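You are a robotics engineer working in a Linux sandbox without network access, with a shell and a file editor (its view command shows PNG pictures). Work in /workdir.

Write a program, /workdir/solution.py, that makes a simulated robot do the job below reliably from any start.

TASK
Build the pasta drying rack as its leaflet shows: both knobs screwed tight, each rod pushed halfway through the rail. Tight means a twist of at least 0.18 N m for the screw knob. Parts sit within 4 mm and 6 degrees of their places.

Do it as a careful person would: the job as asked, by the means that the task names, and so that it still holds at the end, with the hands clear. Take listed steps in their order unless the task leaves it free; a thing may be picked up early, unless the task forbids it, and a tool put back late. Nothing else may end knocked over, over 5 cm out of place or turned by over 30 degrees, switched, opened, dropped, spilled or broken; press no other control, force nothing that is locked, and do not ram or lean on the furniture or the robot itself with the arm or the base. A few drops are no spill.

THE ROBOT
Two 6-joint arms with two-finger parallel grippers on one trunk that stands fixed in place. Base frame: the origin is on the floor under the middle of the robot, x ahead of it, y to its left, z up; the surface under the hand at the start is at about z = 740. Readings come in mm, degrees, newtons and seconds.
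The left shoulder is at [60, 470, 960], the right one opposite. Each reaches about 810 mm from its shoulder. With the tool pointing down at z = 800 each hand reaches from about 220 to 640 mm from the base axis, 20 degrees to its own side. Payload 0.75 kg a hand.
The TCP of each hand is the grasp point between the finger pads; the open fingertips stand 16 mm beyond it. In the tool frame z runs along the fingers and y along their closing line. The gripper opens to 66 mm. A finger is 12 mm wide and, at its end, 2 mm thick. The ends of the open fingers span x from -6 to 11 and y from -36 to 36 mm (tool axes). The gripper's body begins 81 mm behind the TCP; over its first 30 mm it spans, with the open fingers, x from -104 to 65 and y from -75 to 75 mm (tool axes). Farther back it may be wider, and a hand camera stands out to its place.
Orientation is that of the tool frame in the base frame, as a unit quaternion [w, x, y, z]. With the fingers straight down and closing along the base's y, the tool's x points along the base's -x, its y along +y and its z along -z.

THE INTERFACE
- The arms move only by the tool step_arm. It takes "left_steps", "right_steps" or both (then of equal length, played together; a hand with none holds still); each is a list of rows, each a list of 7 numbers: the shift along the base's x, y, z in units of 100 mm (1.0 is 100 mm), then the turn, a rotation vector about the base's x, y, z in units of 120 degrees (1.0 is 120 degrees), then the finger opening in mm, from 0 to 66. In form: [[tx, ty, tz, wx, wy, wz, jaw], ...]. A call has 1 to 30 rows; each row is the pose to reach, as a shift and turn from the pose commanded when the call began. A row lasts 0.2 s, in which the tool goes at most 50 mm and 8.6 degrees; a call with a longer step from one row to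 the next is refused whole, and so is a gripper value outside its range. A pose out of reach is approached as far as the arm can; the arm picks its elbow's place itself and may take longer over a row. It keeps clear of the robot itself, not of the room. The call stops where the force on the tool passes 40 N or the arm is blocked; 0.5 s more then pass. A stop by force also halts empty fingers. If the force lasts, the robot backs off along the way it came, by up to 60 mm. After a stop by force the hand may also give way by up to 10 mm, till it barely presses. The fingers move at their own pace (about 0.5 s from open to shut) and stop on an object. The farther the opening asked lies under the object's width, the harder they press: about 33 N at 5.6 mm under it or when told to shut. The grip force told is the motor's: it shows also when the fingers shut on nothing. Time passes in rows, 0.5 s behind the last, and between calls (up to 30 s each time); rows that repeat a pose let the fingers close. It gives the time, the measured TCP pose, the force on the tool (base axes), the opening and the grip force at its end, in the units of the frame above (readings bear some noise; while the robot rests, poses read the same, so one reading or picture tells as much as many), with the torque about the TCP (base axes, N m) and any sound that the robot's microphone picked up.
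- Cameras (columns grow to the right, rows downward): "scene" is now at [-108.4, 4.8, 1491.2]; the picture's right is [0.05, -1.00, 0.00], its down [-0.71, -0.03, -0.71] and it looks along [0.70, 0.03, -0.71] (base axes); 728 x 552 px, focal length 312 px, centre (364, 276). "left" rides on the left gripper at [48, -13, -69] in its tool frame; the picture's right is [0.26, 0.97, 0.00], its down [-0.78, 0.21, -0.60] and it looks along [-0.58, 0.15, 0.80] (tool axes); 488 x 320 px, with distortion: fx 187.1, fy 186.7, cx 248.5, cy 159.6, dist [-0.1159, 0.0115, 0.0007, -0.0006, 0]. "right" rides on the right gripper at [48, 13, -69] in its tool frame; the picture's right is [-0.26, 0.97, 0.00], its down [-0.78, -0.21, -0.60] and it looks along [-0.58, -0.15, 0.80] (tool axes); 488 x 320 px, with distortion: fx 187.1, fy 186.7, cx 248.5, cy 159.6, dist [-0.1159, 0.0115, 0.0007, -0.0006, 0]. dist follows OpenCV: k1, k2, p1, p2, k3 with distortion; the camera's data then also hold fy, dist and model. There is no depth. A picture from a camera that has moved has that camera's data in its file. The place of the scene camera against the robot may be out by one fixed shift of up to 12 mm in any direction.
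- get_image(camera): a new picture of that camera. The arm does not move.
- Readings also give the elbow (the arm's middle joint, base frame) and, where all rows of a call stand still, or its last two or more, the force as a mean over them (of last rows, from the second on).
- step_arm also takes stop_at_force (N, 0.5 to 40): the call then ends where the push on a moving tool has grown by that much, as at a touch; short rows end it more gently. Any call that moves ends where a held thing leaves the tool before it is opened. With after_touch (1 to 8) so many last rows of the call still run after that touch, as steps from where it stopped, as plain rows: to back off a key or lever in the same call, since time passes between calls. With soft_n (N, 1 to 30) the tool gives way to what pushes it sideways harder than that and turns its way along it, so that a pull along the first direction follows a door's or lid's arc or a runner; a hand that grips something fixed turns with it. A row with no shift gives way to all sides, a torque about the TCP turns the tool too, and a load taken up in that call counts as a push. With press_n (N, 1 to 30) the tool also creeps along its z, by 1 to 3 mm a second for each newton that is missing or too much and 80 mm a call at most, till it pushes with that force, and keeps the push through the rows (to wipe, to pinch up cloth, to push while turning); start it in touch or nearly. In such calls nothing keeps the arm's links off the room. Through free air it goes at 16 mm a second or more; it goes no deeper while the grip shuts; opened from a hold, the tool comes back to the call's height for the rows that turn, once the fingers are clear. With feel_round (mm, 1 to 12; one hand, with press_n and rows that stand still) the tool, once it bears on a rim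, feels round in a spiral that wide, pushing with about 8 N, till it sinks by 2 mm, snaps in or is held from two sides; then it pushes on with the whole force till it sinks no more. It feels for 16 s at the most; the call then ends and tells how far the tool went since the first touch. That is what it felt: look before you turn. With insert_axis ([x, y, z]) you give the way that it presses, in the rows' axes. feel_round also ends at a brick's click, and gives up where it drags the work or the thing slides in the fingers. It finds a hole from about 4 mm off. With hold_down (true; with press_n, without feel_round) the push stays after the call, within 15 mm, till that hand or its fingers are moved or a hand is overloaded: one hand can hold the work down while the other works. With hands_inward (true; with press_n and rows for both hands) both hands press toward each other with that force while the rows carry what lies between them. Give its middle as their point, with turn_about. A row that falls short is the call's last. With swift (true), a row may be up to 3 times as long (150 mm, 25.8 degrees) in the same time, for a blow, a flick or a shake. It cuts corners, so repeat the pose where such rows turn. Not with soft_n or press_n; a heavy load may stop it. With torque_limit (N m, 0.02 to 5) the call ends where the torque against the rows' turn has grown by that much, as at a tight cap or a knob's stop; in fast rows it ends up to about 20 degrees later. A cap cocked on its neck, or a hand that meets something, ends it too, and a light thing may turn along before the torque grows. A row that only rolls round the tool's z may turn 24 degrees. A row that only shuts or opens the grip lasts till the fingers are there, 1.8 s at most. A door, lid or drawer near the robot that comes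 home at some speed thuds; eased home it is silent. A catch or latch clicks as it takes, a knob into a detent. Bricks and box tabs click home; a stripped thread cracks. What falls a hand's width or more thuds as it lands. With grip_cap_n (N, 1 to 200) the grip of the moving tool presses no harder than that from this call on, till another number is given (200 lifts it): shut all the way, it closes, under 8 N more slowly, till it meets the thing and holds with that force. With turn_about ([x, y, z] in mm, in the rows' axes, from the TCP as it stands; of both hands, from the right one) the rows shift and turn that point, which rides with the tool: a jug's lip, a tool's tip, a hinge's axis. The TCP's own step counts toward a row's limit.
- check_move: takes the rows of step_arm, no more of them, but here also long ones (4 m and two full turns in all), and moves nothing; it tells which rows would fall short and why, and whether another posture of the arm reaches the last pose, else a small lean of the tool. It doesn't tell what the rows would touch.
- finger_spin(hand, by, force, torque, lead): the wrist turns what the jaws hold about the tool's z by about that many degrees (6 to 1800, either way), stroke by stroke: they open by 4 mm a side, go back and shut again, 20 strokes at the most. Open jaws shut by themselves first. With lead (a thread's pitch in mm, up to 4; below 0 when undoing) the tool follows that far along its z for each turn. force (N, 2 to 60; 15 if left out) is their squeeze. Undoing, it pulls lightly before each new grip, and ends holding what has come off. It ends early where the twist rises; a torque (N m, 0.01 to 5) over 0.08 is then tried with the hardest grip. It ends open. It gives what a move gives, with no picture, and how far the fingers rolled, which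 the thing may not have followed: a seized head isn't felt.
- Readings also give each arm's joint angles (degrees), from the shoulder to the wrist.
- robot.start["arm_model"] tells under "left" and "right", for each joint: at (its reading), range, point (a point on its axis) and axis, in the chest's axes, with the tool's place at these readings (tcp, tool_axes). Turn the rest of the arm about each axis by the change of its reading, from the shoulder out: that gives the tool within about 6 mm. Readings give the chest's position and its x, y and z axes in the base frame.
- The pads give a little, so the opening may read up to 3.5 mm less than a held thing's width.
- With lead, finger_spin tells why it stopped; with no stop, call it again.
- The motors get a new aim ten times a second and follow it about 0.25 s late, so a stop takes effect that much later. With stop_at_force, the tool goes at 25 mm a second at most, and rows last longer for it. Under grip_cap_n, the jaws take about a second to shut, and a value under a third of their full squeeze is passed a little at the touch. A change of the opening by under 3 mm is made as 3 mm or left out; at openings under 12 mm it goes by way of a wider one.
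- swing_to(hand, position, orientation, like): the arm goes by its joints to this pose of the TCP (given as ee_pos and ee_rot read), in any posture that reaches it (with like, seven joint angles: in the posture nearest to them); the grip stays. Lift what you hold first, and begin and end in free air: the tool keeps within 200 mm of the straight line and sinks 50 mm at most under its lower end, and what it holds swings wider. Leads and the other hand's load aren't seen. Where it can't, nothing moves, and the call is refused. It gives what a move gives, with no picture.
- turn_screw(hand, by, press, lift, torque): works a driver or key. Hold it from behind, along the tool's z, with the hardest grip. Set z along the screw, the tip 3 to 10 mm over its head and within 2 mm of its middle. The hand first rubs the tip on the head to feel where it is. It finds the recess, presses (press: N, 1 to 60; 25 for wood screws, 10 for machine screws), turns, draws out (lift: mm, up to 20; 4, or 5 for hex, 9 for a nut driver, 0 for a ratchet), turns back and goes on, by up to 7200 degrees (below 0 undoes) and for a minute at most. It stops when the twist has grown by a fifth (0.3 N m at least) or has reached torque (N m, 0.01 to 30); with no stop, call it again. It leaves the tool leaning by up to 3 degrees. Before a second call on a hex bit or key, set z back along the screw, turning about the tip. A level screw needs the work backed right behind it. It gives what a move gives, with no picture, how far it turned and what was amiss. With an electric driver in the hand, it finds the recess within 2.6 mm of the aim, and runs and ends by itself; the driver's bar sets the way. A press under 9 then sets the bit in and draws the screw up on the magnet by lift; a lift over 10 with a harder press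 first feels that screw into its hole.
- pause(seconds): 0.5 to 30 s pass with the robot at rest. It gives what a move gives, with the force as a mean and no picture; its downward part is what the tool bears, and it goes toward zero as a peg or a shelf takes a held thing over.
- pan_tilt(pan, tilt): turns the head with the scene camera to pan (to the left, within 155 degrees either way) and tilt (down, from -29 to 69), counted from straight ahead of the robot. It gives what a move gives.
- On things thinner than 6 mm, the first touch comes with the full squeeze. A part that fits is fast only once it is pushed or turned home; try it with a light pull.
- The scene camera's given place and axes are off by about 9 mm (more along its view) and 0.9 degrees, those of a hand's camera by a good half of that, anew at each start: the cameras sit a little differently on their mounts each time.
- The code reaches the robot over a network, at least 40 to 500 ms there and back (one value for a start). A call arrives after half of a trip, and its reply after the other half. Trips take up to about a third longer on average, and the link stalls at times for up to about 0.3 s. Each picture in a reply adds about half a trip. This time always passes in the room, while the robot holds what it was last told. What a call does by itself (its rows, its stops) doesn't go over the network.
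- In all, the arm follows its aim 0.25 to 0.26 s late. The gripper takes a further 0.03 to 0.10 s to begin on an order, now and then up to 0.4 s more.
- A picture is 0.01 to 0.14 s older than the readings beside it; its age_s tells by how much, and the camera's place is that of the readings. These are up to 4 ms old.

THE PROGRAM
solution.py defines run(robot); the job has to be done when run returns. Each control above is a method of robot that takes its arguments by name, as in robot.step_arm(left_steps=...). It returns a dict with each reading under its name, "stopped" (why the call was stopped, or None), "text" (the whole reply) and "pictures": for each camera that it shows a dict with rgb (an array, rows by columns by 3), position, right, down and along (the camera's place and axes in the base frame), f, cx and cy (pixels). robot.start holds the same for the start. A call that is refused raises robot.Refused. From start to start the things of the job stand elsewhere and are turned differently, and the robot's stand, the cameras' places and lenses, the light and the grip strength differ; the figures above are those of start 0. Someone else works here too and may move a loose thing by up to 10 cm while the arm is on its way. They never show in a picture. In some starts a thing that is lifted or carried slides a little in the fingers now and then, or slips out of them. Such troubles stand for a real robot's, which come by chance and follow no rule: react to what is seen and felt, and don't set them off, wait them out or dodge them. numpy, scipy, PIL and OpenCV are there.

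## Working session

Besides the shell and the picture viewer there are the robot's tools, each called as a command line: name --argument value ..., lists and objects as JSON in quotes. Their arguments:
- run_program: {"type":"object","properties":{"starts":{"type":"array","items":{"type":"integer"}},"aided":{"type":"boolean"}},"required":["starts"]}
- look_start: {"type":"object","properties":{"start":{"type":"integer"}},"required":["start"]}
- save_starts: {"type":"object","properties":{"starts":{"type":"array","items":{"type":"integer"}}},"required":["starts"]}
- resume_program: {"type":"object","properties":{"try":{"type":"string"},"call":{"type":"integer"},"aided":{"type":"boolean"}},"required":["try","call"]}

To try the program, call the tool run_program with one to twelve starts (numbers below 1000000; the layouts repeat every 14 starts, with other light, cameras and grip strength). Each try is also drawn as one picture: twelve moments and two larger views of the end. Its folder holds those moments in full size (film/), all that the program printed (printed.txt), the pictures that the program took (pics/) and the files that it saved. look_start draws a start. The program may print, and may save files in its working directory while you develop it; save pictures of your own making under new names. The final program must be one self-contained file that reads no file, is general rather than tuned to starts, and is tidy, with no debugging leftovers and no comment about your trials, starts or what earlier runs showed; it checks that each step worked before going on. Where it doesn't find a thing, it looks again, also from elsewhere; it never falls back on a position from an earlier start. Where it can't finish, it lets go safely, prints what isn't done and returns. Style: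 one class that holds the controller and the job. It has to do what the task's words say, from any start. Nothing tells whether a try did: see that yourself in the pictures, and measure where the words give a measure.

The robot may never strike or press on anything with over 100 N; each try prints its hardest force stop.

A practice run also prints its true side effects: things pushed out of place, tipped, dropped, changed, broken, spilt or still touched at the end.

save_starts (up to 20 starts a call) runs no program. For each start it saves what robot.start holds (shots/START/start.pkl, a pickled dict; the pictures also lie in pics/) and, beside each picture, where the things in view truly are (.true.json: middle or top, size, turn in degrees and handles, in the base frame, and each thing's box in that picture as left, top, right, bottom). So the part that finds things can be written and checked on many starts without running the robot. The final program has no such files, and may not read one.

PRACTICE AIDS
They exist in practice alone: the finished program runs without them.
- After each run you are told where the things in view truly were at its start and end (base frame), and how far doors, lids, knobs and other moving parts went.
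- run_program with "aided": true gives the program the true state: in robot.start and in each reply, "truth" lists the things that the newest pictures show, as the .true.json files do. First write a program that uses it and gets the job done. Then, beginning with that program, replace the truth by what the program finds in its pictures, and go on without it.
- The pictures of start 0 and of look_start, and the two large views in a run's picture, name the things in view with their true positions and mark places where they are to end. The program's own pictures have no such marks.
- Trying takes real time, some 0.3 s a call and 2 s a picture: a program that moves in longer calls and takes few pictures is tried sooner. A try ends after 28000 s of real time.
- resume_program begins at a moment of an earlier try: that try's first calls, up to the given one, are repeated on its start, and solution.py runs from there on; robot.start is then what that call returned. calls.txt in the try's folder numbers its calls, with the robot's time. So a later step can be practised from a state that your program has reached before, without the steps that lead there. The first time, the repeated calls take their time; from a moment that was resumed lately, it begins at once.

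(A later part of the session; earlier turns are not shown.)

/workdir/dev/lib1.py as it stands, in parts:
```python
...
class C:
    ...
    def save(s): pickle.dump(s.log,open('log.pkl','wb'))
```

run_program --starts '[0,7,11]' --aided true

```text
start 0: the program ran to its end; ended at 108 s after 90 calls; force stops 0; side effects: none; picture: runs/005_start0/film.png
truly, at the start (base frame, mm): slate base middle [381.0, 98.0, 760.0], turned 124.0 degrees; square post middle [473.0, -149.0, 832.0], turned -120.0 degrees; square post middle [626.0, -43.0, 832.0], turned -69.0 degrees; drilled rail middle [549.0, -213.0, 752.0], turned -179.0 degrees; drying rod middle [476.0, 519.0, 758.0], turned -80.0 degrees; drying rod middle [481.0, 489.0, 758.0], turned -80.0 degrees; drying rod middle [487.0, 460.0, 758.0], turned -80.0 degrees; drying rod middle [492.0, 430.0, 758.0], turned -80.0 degrees; drying rod middle [497.0, 401.0, 758.0], turned -80.0 degrees; drying rod middle [502.0, 371.0, 758.0], turned -80.0 degrees; drying rod middle [508.0, 342.0, 758.0], turned -80.0 degrees; screw knob middle [580.0, -296.0, 754.0], turned -12.0 degrees; screw knob middle [588.0, 80.0, 754.0], turned 60.0 degrees; icing nozzle middle [457.0, -525.0, 760.0], turned -90.0 degrees; cookie press caddy middle [500.0, -720.0, 754.0], turned -90.0 degrees; icing nozzle middle [445.0, -470.0, 760.0], turned -90.0 degrees
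truly, at the end (base frame, mm): slate base middle [316.0, 170.0, 760.0], turned 125.0 degrees; square post middle [473.0, -149.0, 832.0], turned -120.0 degrees; square post middle [626.0, -43.0, 832.0], turned -69.0 degrees; drilled rail middle [549.0, -213.0, 752.0], turned -179.0 degrees; drying rod middle [476.0, 519.0, 758.0], turned -80.0 degrees; drying rod middle [481.0, 489.0, 758.0], turned -80.0 degrees; drying rod middle [487.0, 460.0, 758.0], turned -80.0 degrees; drying rod middle [492.0, 430.0, 758.0], turned -80.0 degrees; drying rod middle [497.0, 401.0, 758.0], turned -80.0 degrees; drying rod middle [502.0, 371.0, 758.0], turned -80.0 degrees; drying rod middle [508.0, 342.0, 758.0], turned -80.0 degrees; screw knob middle [580.0, -296.0, 754.0], turned -12.0 degrees; screw knob middle [588.0, 80.0, 754.0], turned 60.0 degrees; rod rest middle [492.0, 432.0, 749.0], turned -80.0 degrees; icing nozzle middle [445.0, -470.0, 760.0], turned -90.0 degrees; icing nozzle middle [457.0, -415.0, 760.0], turned -90.0 degrees
 -0.3 -0.4] F [-5.9, -14.1, -7.1] [0.16, -0.04, 0.0] w 66.1 t 77.6
right cmd [ 272.2  -22.9 1003.1] err [  3.3   0.7 -17.8] [-1.8  0.6  0.4] F [6.0, 14.4, 2.2] [-0.13, 0.14, -0.03] w 66.1 t 79.1
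right cmd [ 248.1  -43.7 1024. ] err [  1.7   1.5 -12.7] [-2.1  0.2  0. ] F [3.9, 10.7, 1.6] [-0.14, 0.02, 0.0] w 66.1 t 80.8
right cmd [ 260.2   61.8 1031. ] err [ 2.6 -1.5 -1.3] [-1.6 -0.6  0.1] F [-2.8, -7.0, -2.2] [0.05, -0.08, 0.03] w 66.1 t 83.6
right cmd [ 300. -450. 1100.] err [ 5.2  1.8 -0.6] [-0.5  0.2  0.1] F [6.0, 1.3, 0.9] [0.09, -0.17, -0.02] w 66.1 t 87.0
left cmd [308.3 205.8 900. ] err [-3.4  5.4  3.1] [ 1.2  0.  -0.2] F [-4.4, 4.9, 0.2] [0.13, 0.15, -0.01] w 66.1 t 89.4
left cmd [313.3 205.8 830. ] err [-1.9 -0.9  7.1] [ 0.7 -0.7 -0.2] F [1.2, -1.2, 3.4] [0.14, 0.07, 0.06] w 66.1 t 90.4
left cmd [313.3 205.8 805. ] err [-2.1  0.1  6.3] [ 0.7 -0.7 -0.2] F [0.6, -1.6, 3.5] [0.11, 0.13, 0.04] w 66.1 t 91.4
left cmd [313.3 205.8 783. ] err [-1.2  0.   6.5] [ 0.7 -0.9 -0.2] F [1.2, -2.3, 3.0] [0.14, 0.15, 0.02] w 66.1 t 92.7
left cmd [313.3 205.8 783. ] err [-0.  -1.2  5.8] [ 0.3 -0.9  0.4] F [2.7, -4.2, 6.5] [-0.14, 0.06, 0.12] w 35.4 t 94.5
left cmd [296.2 224.  783. ] err [ 6.  -7.6  5.7] [-0.5 -1.6  1.6] F [13.7, -13.8, -0.4] [-0.48, -0.31, 0.5] w 35.1 t 95.8
left cmd [279.1 242.2 783. ] err [ 5.1 -6.9  6. ] [-0.4 -1.4  1.9] F [11.0, -12.1, 0.5] [-0.29, -0.18, 0.47] w 35.1 t 97.1
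left cmd [261.9 260.4 783. ] err [ 6.  -7.5  5.9] [-0.5 -1.6  1.9] F [12.3, -14.1, -0.9] [-0.16, -0.1, 0.53] w 34.8 t 98.3
left cmd [244.8 278.6 783. ] err [ 5.8 -6.9  6.1] [-0.3 -1.4  2. ] F [11.0, -11.7, -0.8] [-0.28, -0.19, 0.47] w 34.8 t 99.5
left cmd [244.8 278.6 783. ] err [ 3.7 -6.5  6. ] [-0.2 -1.4 -4. ] F [5.7, -9.1, 0.0] [-0.44, -0.44, -0.79] w 35.1 t 100.8
left cmd [244.8 278.6 783. ] err [ 2.9 -6.   6. ] [-0.  -1.4 -5.2] F [4.9, -7.8, 0.3] [-0.56, -0.39, -1.12] w 38.0 t 102.0
left cmd [244.8 278.6 783. ] err [ 1.  -5.7  6. ] [ 0.3 -1.2 -6.9] F [0.6, -7.5, -0.8] [-0.62, -0.45, -1.46] w 40.9 t 103.2
STOP stopped in row 3 (left hand): the arm was blocked; the commanded pose is now the measured one
left cmd [244.8 278.6 783. ] err [-0.5 -4.   6. ] [  1.1  -0.9 -11.3] F [2.6, 2.8, 1.2] [-0.11, -0.18, -0.32] w 42.0 t 104.7
left cmd [244.8 278.6 783. ] err [-0.6 -5.1  5.8] [  0.7  -0.9 -10.1] F [1.1, -0.5, 0.3] [0.19, 0.12, -0.09] w 65.8 t 106.3
left cmd [244.8 278.6 883. ] err [-3.6 -3.5 -1.5] [ 1.4 -0.2 -9.7] F [-0.1, 1.3, -4.6] [-0.06, -0.09, -0.03] w 65.8 t 107.5

start 7: the program ran to its end; ended at 128 s after 90 calls; force stops 0; side effects: none; picture: runs/005_start7/film.png
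truly, at the start (base frame, mm): slate base middle [374.0, 171.0, 760.0], turned -93.0 degrees; square post middle [483.0, -61.0, 832.0], turned -120.0 degrees; square post middle [713.0, 98.0, 832.0], turned -83.0 degrees; drilled rail middle [447.0, -162.0, 752.0], turned -11.0 degrees; drying rod middle [477.0, 555.0, 758.0], turned -87.0 degrees; drying rod middle [478.0, 525.0, 758.0], turned -87.0 degrees; drying rod middle [479.0, 495.0, 758.0], turned -87.0 degrees; drying rod middle [481.0, 465.0, 758.0], turned -87.0 degrees; drying rod middle [482.0, 435.0, 758.0], turned -87.0 degrees; drying rod middle [483.0, 405.0, 758.0], turned -87.0 degrees; drying rod middle [485.0, 375.0, 758.0], turned -87.0 degrees; screw knob middle [500.0, 34.0, 754.0], turned -113.0 degrees; screw knob middle [507.0, 263.0, 754.0], turned 32.0 degrees; icing nozzle middle [445.0, -260.0, 760.0], turned -90.0 degrees; rod rest middle [480.0, 467.0, 749.0], turned -87.0 degrees; icing nozzle middle [457.0, -315.0, 760.0], turned -90.0 degrees
truly, at the end (base frame, mm): slate base middle [317.0, 214.0, 760.0], turned -82.0 degrees; square post middle [483.0, -61.0, 832.0], turned -120.0 degrees; square post middle [713.0, 98.0, 832.0], turned -83.0 degrees; drilled rail middle [447.0, -162.0, 752.0], turned -11.0 degrees; drying rod middle [477.0, 555.0, 758.0], turned -87.0 degrees; drying rod middle [478.0, 525.0, 758.0], turned -87.0 degrees; drying rod middle [479.0, 495.0, 758.0], turned -87.0 degrees; drying rod middle [481.0, 465.0, 758.0], turned -87.0 degrees; drying rod middle [482.0, 435.0, 758.0], turned -87.0 degrees; drying rod middle [483.0, 405.0, 758.0], turned -87.0 degrees; drying rod middle [485.0, 375.0, 758.0], turned -87.0 degrees; screw knob middle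 [500.0, 34.0, 754.0], turned -113.0 degrees; screw knob middle [507.0, 263.0, 754.0], turned 32.0 degrees; rod rest middle [480.0, 467.0, 749.0], turned -87.0 degrees; icing nozzle middle [457.0, -425.0, 760.0], turned -90.0 degrees; icing nozzle middle [445.0, -370.0, 760.0], turned -90.0 degrees
] [-0.9  1.5 -0.1] F [4.7, 12.5, 2.6] [0.18, -0.11, -0.05] w 65.9 t 89.0
right cmd [ 337.   -13.1 1036.1] err [-1.   0.8  5.6] [-0.3  1.9  0. ] F [-7.7, -10.7, -5.4] [0.19, -0.12, -0.04] w 65.9 t 91.8
right cmd [ 290.4   18.9 1022.3] err [  3.8   1.6 -11.4] [-1.5  2.2  0.3] F [7.7, 13.3, 2.2] [-0.2, 0.1, 0.05] w 65.9 t 94.3
right cmd [ 201.2  -79.5 1043.3] err [0.8 4.4 0.9] [-1.3  2.   0.4] F [2.6, 8.7, 2.4] [-0.24, 0.11, 0.02] w 65.9 t 96.6
right cmd [ 431.4 -136.  1008.2] err [-0.1  2.3  7.5] [-0.1  1.9  0. ] F [-10.2, -6.2, -3.4] [0.07, -0.23, -0.13] w 65.9 t 99.3
right cmd [ 300. -450. 1100.] err [3.4 1.4 9.8] [1.6 0.2 0.5] F [4.9, 1.6, 2.9] [0.08, -0.21, -0.01] w 65.9 t 102.9
left cmd [380.8 300.8 900. ] err [-6.4 -0.2 -2.2] [0.5 0.2 0.3] F [-6.8, 3.8, 0.0] [0.04, 0.15, -0.01] w 65.9 t 105.6
left cmd [385.8 300.8 830. ] err [ 0.5 -2.5  5.6] [-0.  -0.6  0.3] F [1.7, -1.5, 3.2] [0.02, 0.11, 0.05] w 65.9 t 106.8
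left cmd [385.8 300.8 805. ] err [ 1.  -2.2  4. ] [-0.  -0.6  0.1] F [2.3, -1.1, 3.3] [0.0, 0.12, 0.06] w 65.9 t 108.2
left cmd [385.8 300.8 783. ] err [ 0.5 -1.   3.6] [-0.  -0.6  0.3] F [2.6, -1.6, 2.2] [0.05, 0.2, 0.09] w 65.9 t 109.9
left cmd [385.8 300.8 783. ] err [0.4 0.8 2.6] [-0.1 -0.5  0.5] F [-2.2, 1.1, 4.8] [0.07, -0.28, 0.12] w 34.7 t 112.2
left cmd [363.7 312.5 783. ] err [ 8.2 -5.1  2.5] [-0.9 -1.2  2.5] F [16.7, -11.8, 1.0] [0.27, 0.04, 0.71] w 34.9 t 114.1
left cmd [341.6 324.1 783. ] err [ 6.4 -4.6  2. ] [-0.8 -1.   3. ] F [13.8, -10.7, 1.0] [0.18, 0.02, 0.72] w 35.5 t 115.5
left cmd [319.5 335.8 783. ] err [ 8.1 -5.3  1.7] [-0.9 -1.1  3.1] F [15.7, -10.2, -0.5] [0.0, 0.23, 0.69] w 36.2 t 116.9
left cmd [297.3 347.5 783. ] err [ 6.2 -4.5  1.7] [-0.6 -0.7  3.5] F [14.1, -8.0, -0.1] [0.04, 0.06, 0.69] w 36.6 t 118.3
left cmd [297.3 347.5 783. ] err [ 3.2 -3.3  1.9] [-0.3 -0.6  0.6] F [8.9, -8.0, 0.3] [-0.14, -0.21, 0.14] w 34.7 t 120.1
left cmd [297.3 347.5 783. ] err [ 1.9 -3.4  1.6] [ 0.1 -0.9 -4.3] F [5.9, -6.0, 0.5] [-0.21, -0.25, -0.92] w 35.5 t 121.7
left cmd [297.3 347.5 783. ] err [ 0.6 -3.   1.5] [ 0.4 -0.8 -6.2] F [3.7, -7.2, 2.3] [0.08, 0.13, -1.3] w 37.9 t 123.0
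left cmd [297.3 347.5 783. ] err [ 0.3 -2.5  1.2] [ 0.6 -0.8 -7.9] F [-0.1, -3.8, 0.2] [-0.07, -0.24, -1.56] w 41.1 t 124.4
left cmd [297.3 347.5 783. ] err [0.2 0.3 1.1] [ 0.5 -0.3 -0.1] F [-0.2, 0.3, 0.3] [-0.1, -0.15, 0.02] w 65.9 t 126.5
left cmd [297.3 347.5 883. ] err [-5.   4.4 -9.6] [1.6 1.1 0.1] F [-0.5, 0.5, -5.7] [-0.02, -0.11, -0.03] w 65.9 t 127.8

start 11: the program ran to its end; ended at 103 s after 90 calls; force stops 0; side effects: none; picture: runs/005_start11/film.png
truly, at the start (base frame, mm): slate base middle [474.0, 68.0, 760.0], turned 121.0 degrees; square post middle [547.0, -131.0, 832.0], turned -87.0 degrees; square post middle [653.0, -128.0, 832.0], turned -62.0 degrees; drilled rail middle [493.0, -279.0, 752.0], turned -5.0 degrees; drying rod middle [473.0, 473.0, 758.0], turned -65.0 degrees; drying rod middle [486.0, 445.0, 758.0], turned -65.0 degrees; drying rod middle [499.0, 418.0, 758.0], turned -65.0 degrees; drying rod middle [511.0, 391.0, 758.0], turned -65.0 degrees; drying rod middle [524.0, 364.0, 758.0], turned -65.0 degrees; drying rod middle [536.0, 336.0, 758.0], turned -65.0 degrees; drying rod middle [549.0, 309.0, 758.0], turned -65.0 degrees; screw knob middle [431.0, -163.0, 754.0], turned 126.0 degrees; screw knob middle [626.0, -186.0, 754.0], turned 5.0 degrees; rod rest middle [510.0, 392.0, 749.0], turned -65.0 degrees; pasta rack leaflet middle [804.0, 262.0, 873.0], turned -84.0 degrees
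truly, at the end (base frame, mm): slate base middle [404.0, 128.0, 760.0], turned 122.0 degrees; square post middle [547.0, -131.0, 832.0], turned -87.0 degrees; square post middle [653.0, -128.0, 832.0], turned -62.0 degrees; drilled rail middle [493.0, -279.0, 752.0], turned -5.0 degrees; drying rod middle [473.0, 473.0, 758.0], turned -65.0 degrees; drying rod middle [486.0, 445.0, 758.0], turned -65.0 degrees; drying rod middle [499.0, 418.0, 758.0], turned -65.0 degrees; drying rod middle [511.0, 391.0, 758.0], turned -65.0 degrees; drying rod middle [524.0, 364.0, 758.0], turned -65.0 degrees; drying rod middle [536.0, 336.0, 758.0], turned -65.0 degrees; screw knob middle [431.0, -163.0, 754.0], turned 126.0 degrees; screw knob middle [626.0, -186.0, 754.0], turned 5.0 degrees; rod rest middle [510.0, 392.0, 749.0], turned -65.0 degrees; icing nozzle middle [445.0, -470.0, 760.0], turned -90.0 degrees; icing nozzle middle [457.0, -415.0, 760.0], turned -90.0 degrees; icing nozzle middle [457.0, -525.0, 760.0], turned -90.0 degrees
  2.2  0.1] F [10.4, 12.3, 3.7] [-0.18, 0.11, 0.09] w 66.0 t 72.8
right cmd [ 274.  -248.7 1019.5] err [-1.  -0.9  3.8] [-0.5  2.2  0.4] F [3.9, 4.7, 2.9] [-0.19, 0.14, 0.0] w 66.0 t 74.9
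right cmd [ 243.  -125.3 1005.7] err [-2.  -4.7  5.2] [0.3 1.1 0.6] F [-1.8, -6.9, -3.6] [0.17, 0.05, 0.04] w 66.0 t 76.6
right cmd [ 365.2  -52.9 1003.1] err [-2.9 -1.2  2.8] [ 0.3  1.5 -0. ] F [-9.3, -11.4, -4.9] [0.17, -0.09, 0.01] w 66.0 t 78.2
right cmd [ 287.6 -228.4 1056.8] err [-0.3 -0.   0.7] [-0.8  2.2  0.3] F [5.0, 5.2, 4.6] [-0.17, 0.12, -0.03] w 66.0 t 80.1
right cmd [ 300. -450. 1100.] err [-2.  -0.9  6.2] [ 1.3 -0.2  0.5] F [-5.9, -0.4, -5.0] [-0.05, -0.21, 0.02] w 66.0 t 83.2
left cmd [407.  179.4 900. ] err [-3.5  4.6  3.7] [ 1.  -0.1 -0.3] F [-6.0, 5.0, 0.2] [0.12, 0.24, 0.03] w 66.0 t 85.6
left cmd [412.  179.4 830. ] err [-0.6 -0.8  7.9] [ 0.4 -0.7 -0.3] F [1.3, -1.2, 3.2] [0.12, 0.16, 0.03] w 66.0 t 86.6
left cmd [412.  179.4 805. ] err [-0.3 -0.8  8.3] [ 0.4 -0.7 -0.4] F [1.1, -1.4, 2.0] [0.08, 0.16, -0.01] w 66.0 t 87.5
left cmd [412.  179.4 783. ] err [-1.  -0.5  7.3] [ 0.4 -0.7 -0.4] F [1.8, -1.8, 3.0] [0.11, 0.16, 0.0] w 66.0 t 88.7
left cmd [412.  179.4 783. ] err [-1.6  1.5  6.3] [ 0.8 -0.7  0.5] F [-5.2, 3.0, 7.0] [-0.15, -0.07, 0.12] w 35.5 t 90.4
left cmd [392.9 195.5 783. ] err [ 5.7 -5.3  5.5] [-0.5 -1.7  1.7] F [16.0, -14.3, 2.9] [0.3, 0.18, 0.48] w 35.5 t 91.7
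left cmd [373.7 211.5 783. ] err [ 5.3 -5.4  5.2] [-0.5 -1.7  1.8] F [15.6, -14.1, -0.8] [0.46, 0.33, 0.42] w 35.4 t 92.8
left cmd [354.5 227.6 783. ] err [ 5.3 -5.5  5.2] [-0.6 -1.6  1.8] F [14.4, -13.2, 0.4] [0.17, 0.17, 0.35] w 35.4 t 94.0
left cmd [335.4 243.6 783. ] err [ 5.4 -5.6  5.1] [-0.5 -1.5  1.8] F [12.3, -10.5, 3.1] [-0.24, -0.1, 0.36] w 35.4 t 95.2
left cmd [335.4 243.6 783. ] err [ 3.2 -5.3  4.9] [-0.2 -1.5 -2.8] F [8.1, -8.8, 0.5] [-0.28, -0.27, -0.57] w 35.0 t 96.4
left cmd [335.4 243.6 783. ] err [ 0.4 -6.   4.9] [ 0.5 -1.3 -4.3] F [7.4, -10.5, 1.2] [-0.07, 0.09, -0.97] w 37.4 t 97.6
left cmd [335.4 243.6 783. ] err [ 0.1 -5.5  4.9] [ 0.8 -1.3 -5.7] F [5.3, -8.5, -0.1] [-0.19, 0.02, -1.21] w 40.6 t 98.8
left cmd [335.4 243.6 783. ] err [-1.6 -4.3  5. ] [ 1.2 -1.1 -7. ] F [0.6, -4.0, 0.3] [-0.52, -0.53, -1.52] w 44.5 t 99.9
left cmd [335.4 243.6 783. ] err [-0.5 -0.   4.9] [ 0.9 -0.3 -0.4] F [0.7, -0.4, 0.5] [-0.14, -0.22, -0.07] w 66.0 t 101.4
left cmd [335.4 243.6 883. ] err [-4.2  3.6 -7.4] [2.2 1.1 0.1] F [-0.5, -0.2, -4.3] [-0.02, -0.12, -0.01] w 66.0 t 102.6
```

```bash
cd /workdir; ls runs; for d in runs/005*0 runs/00*start7 runs/00*start11; do stat -c '%y' $d/solution.py $d/film.png; tail -17 $d/printed.txt; done
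```

```text
002_start1
003_start0
004_start0
005_start0
005_start11
005_start7
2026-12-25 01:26:42.621736535 +0000
1970-01-01 00:00:00.000000000 +0000
right cmd [ 300. -450. 1100.] err [ 5.2  1.8 -0.6] [-0.5  0.2  0.1] F [6.0, 1.3, 0.9] [0.09, -0.17, -0.02] w 66.1 t 87.0
left cmd [308.3 205.8 900. ] err [-3.4  5.4  3.1] [ 1.2  0.  -0.2] F [-4.4, 4.9, 0.2] [0.13, 0.15, -0.01] w 66.1 t 89.4
left cmd [313.3 205.8 830. ] err [-1.9 -0.9  7.1] [ 0.7 -0.7 -0.2] F [1.2, -1.2, 3.4] [0.14, 0.07, 0.06] w 66.1 t 90.4
left cmd [313.3 205.8 805. ] err [-2.1  0.1  6.3] [ 0.7 -0.7 -0.2] F [0.6, -1.6, 3.5] [0.11, 0.13, 0.04] w 66.1 t 91.4
left cmd [313.3 205.8 783. ] err [-1.2  0.   6.5] [ 0.7 -0.9 -0.2] F [1.2, -2.3, 3.0] [0.14, 0.15, 0.02] w 66.1 t 92.7
left cmd [313.3 205.8 783. ] err [-0.  -1.2  5.8] [ 0.3 -0.9  0.4] F [2.7, -4.2, 6.5] [-0.14, 0.06, 0.12] w 35.4 t 94.5
left cmd [296.2 224.  783. ] err [ 6.  -7.6  5.7] [-0.5 -1.6  1.6] F [13.7, -13.8, -0.4] [-0.48, -0.31, 0.5] w 35.1 t 95.8
left cmd [279.1 242.2 783. ] err [ 5.1 -6.9  6. ] [-0.4 -1.4  1.9] F [11.0, -12.1, 0.5] [-0.29, -0.18, 0.47] w 35.1 t 97.1
left cmd [261.9 260.4 783. ] err [ 6.  -7.5  5.9] [-0.5 -1.6  1.9] F [12.3, -14.1, -0.9] [-0.16, -0.1, 0.53] w 34.8 t 98.3
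left cmd [244.8 278.6 783. ] err [ 5.8 -6.9  6.1] [-0.3 -1.4  2. ] F [11.0, -11.7, -0.8] [-0.28, -0.19, 0.47] w 34.8 t 99.5
left cmd [244.8 278.6 783. ] err [ 3.7 -6.5  6. ] [-0.2 -1.4 -4. ] F [5.7, -9.1, 0.0] [-0.44, -0.44, -0.79] w 35.1 t 100.8
left cmd [244.8 278.6 783. ] err [ 2.9 -6.   6. ] [-0.  -1.4 -5.2] F [4.9, -7.8, 0.3] [-0.56, -0.39, -1.12] w 38.0 t 102.0
left cmd [244.8 278.6 783. ] err [ 1.  -5.7  6. ] [ 0.3 -1.2 -6.9] F [0.6, -7.5, -0.8] [-0.62, -0.45, -1.46] w 40.9 t 103.2
STOP stopped in row 3 (left hand): the arm was blocked; the commanded pose is now the measured one
left cmd [244.8 278.6 783. ] err [-0.5 -4.   6. ] [  1.1  -0.9 -11.3] F [2.6, 2.8, 1.2] [-0.11, -0.18, -0.32] w 42.0 t 104.7
left cmd [244.8 278.6 783. ] err [-0.6 -5.1  5.8] [  0.7  -0.9 -10.1] F [1.1, -0.5, 0.3] [0.19, 0.12, -0.09] w 65.8 t 106.3
left cmd [244.8 278.6 883. ] err [-3.6 -3.5 -1.5] [ 1.4 -0.2 -9.7] F [-0.1, 1.3, -4.6] [-0.06, -0.09, -0.03] w 65.8 t 107.5
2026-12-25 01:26:42.060624034 +0000
1970-01-01 00:00:00.000000000 +0000
right cmd [ 431.4 -136.  1008.2] err [-0.1  2.3  7.5] [-0.1  1.9  0. ] F [-10.2, -6.2, -3.4] [0.07, -0.23, -0.13] w 65.9 t 99.3
right cmd [ 300. -450. 1100.] err [3.4 1.4 9.8] [1.6 0.2 0.5] F [4.9, 1.6, 2.9] [0.08, -0.21, -0.01] w 65.9 t 102.9
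left cmd [380.8 300.8 900. ] err [-6.4 -0.2 -2.2] [0.5 0.2 0.3] F [-6.8, 3.8, 0.0] [0.04, 0.15, -0.01] w 65.9 t 105.6
left cmd [385.8 300.8 830. ] err [ 0.5 -2.5  5.6] [-0.  -0.6  0.3] F [1.7, -1.5, 3.2] [0.02, 0.11, 0.05] w 65.9 t 106.8
left cmd [385.8 300.8 805. ] err [ 1.  -2.2  4. ] [-0.  -0.6  0.1] F [2.3, -1.1, 3.3] [0.0, 0.12, 0.06] w 65.9 t 108.2
left cmd [385.8 300.8 783. ] err [ 0.5 -1.   3.6] [-0.  -0.6  0.3] F [2.6, -1.6, 2.2] [0.05, 0.2, 0.09] w 65.9 t 109.9
left cmd [385.8 300.8 783. ] err [0.4 0.8 2.6] [-0.1 -0.5  0.5] F [-2.2, 1.1, 4.8] [0.07, -0.28, 0.12] w 34.7 t 112.2
left cmd [363.7 312.5 783. ] err [ 8.2 -5.1  2.5] [-0.9 -1.2  2.5] F [16.7, -11.8, 1.0] [0.27, 0.04, 0.71] w 34.9 t 114.1
left cmd [341.6 324.1 783. ] err [ 6.4 -4.6  2. ] [-0.8 -1.   3. ] F [13.8, -10.7, 1.0] [0.18, 0.02, 0.72] w 35.5 t 115.5
left cmd [319.5 335.8 783. ] err [ 8.1 -5.3  1.7] [-0.9 -1.1  3.1] F [15.7, -10.2, -0.5] [0.0, 0.23, 0.69] w 36.2 t 116.9
left cmd [297.3 347.5 783. ] err [ 6.2 -4.5  1.7] [-0.6 -0.7  3.5] F [14.1, -8.0, -0.1] [0.04, 0.06, 0.69] w 36.6 t 118.3
left cmd [297.3 347.5 783. ] err [ 3.2 -3.3  1.9] [-0.3 -0.6  0.6] F [8.9, -8.0, 0.3] [-0.14, -0.21, 0.14] w 34.7 t 120.1
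left cmd [297.3 347.5 783. ] err [ 1.9 -3.4  1.6] [ 0.1 -0.9 -4.3] F [5.9, -6.0, 0.5] [-0.21, -0.25, -0.92] w 35.5 t 121.7
left cmd [297.3 347.5 783. ] err [ 0.6 -3.   1.5] [ 0.4 -0.8 -6.2] F [3.7, -7.2, 2.3] [0.08, 0.13, -1.3] w 37.9 t 123.0
left cmd [297.3 347.5 783. ] err [ 0.3 -2.5  1.2] [ 0.6 -0.8 -7.9] F [-0.1, -3.8, 0.2] [-0.07, -0.24, -1.56] w 41.1 t 124.4
left cmd [297.3 347.5 783. ] err [0.2 0.3 1.1] [ 0.5 -0.3 -0.1] F [-0.2, 0.3, 0.3] [-0.1, -0.15, 0.02] w 65.9 t 126.5
left cmd [297.3 347.5 883. ] err [-5.   4.4 -9.6] [1.6 1.1 0.1] F [-0.5, 0.5, -5.7] [-0.02, -0.11, -0.03] w 65.9 t 127.8
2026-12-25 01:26:41.108468283 +0000
1970-01-01 00:00:00.000000000 +0000
right cmd [ 287.6 -228.4 1056.8] err [-0.3 -0.   0.7] [-0.8  2.2  0.3] F [5.0, 5.2, 4.6] [-0.17, 0.12, -0.03] w 66.0 t 80.1
right cmd [ 300. -450. 1100.] err [-2.  -0.9  6.2] [ 1.3 -0.2  0.5] F [-5.9, -0.4, -5.0] [-0.05, -0.21, 0.02] w 66.0 t 83.2
left cmd [407.  179.4 900. ] err [-3.5  4.6  3.7] [ 1.  -0.1 -0.3] F [-6.0, 5.0, 0.2] [0.12, 0.24, 0.03] w 66.0 t 85.6
left cmd [412.  179.4 830. ] err [-0.6 -0.8  7.9] [ 0.4 -0.7 -0.3] F [1.3, -1.2, 3.2] [0.12, 0.16, 0.03] w 66.0 t 86.6
left cmd [412.  179.4 805. ] err [-0.3 -0.8  8.3] [ 0.4 -0.7 -0.4] F [1.1, -1.4, 2.0] [0.08, 0.16, -0.01] w 66.0 t 87.5
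left cmd [412.  179.4 783. ] err [-1.  -0.5  7.3] [ 0.4 -0.7 -0.4] F [1.8, -1.8, 3.0] [0.11, 0.16, 0.0] w 66.0 t 88.7
left cmd [412.  179.4 783. ] err [-1.6  1.5  6.3] [ 0.8 -0.7  0.5] F [-5.2, 3.0, 7.0] [-0.15, -0.07, 0.12] w 35.5 t 90.4
left cmd [392.9 195.5 783. ] err [ 5.7 -5.3  5.5] [-0.5 -1.7  1.7] F [16.0, -14.3, 2.9] [0.3, 0.18, 0.48] w 35.5 t 91.7
left cmd [373.7 211.5 783. ] err [ 5.3 -5.4  5.2] [-0.5 -1.7  1.8] F [15.6, -14.1, -0.8] [0.46, 0.33, 0.42] w 35.4 t 92.8
left cmd [354.5 227.6 783. ] err [ 5.3 -5.5  5.2] [-0.6 -1.6  1.8] F [14.4, -13.2, 0.4] [0.17, 0.17, 0.35] w 35.4 t 94.0
left cmd [335.4 243.6 783. ] err [ 5.4 -5.6  5.1] [-0.5 -1.5  1.8] F [12.3, -10.5, 3.1] [-0.24, -0.1, 0.36] w 35.4 t 95.2
left cmd [335.4 243.6 783. ] err [ 3.2 -5.3  4.9] [-0.2 -1.5 -2.8] F [8.1, -8.8, 0.5] [-0.28, -0.27, -0.57] w 35.0 t 96.4
left cmd [335.4 243.6 783. ] err [ 0.4 -6.   4.9] [ 0.5 -1.3 -4.3] F [7.4, -10.5, 1.2] [-0.07, 0.09, -0.97] w 37.4 t 97.6
left cmd [335.4 243.6 783. ] err [ 0.1 -5.5  4.9] [ 0.8 -1.3 -5.7] F [5.3, -8.5, -0.1] [-0.19, 0.02, -1.21] w 40.6 t 98.8
left cmd [335.4 243.6 783. ] err [-1.6 -4.3  5. ] [ 1.2 -1.1 -7. ] F [0.6, -4.0, 0.3] [-0.52, -0.53, -1.52] w 44.5 t 99.9
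left cmd [335.4 243.6 783. ] err [-0.5 -0.   4.9] [ 0.9 -0.3 -0.4] F [0.7, -0.4, 0.5] [-0.14, -0.22, -0.07] w 66.0 t 101.4
left cmd [335.4 243.6 883. ] err [-4.2  3.6 -7.4] [2.2 1.1 0.1] F [-0.5, -0.2, -4.3] [-0.02, -0.12, -0.01] w 66.0 t 102.6
```

```bash
cd /workdir
python3 - <<'E'
import glob,sys
from PIL import Image
sys.path.insert(0,'dev')
fs=sorted(glob.glob('runs/005_start0/pics/*_left.png'))
print([f[-12:] for f in fs])
W=Image.new('RGB',(1800,1200))
for k,f in enumerate(fs[-7:-3]):
    W.paste(Image.open(f).rotate(180).crop((150,130,330,310)).resize((600,600),Image.BICUBIC),((k%3)*600,(k//3)*600))
W.paste(Image.open('runs/003_start0/pics/034_right.png').rotate(180).crop((120,70,320,270)).resize((600,600),Image.BICUBIC),(600,600))
W.paste(Image.open('runs/003_start0/pics/030_right.png').rotate(180).crop((170,20,300,150)).resize((600,600),Image.BICUBIC),(1200,600))
W.save('dev/m.png')
E
```

```text
['000_left.png', '004_left.png', '006_left.png', '009_left.png', '011_left.png', '014_left.png', '016_left.png', '018_left.png', '021_left.png', '023_left.png', '026_left.png', '028_left.png', '031_left.png', '033_left.png', '036_left.png', '038_left.png', '040_left.png', '085_left.png', '087_left.png', '090_left.png', '092_left.png', '098_left.png', '104_left.png', '107_left.png']
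```

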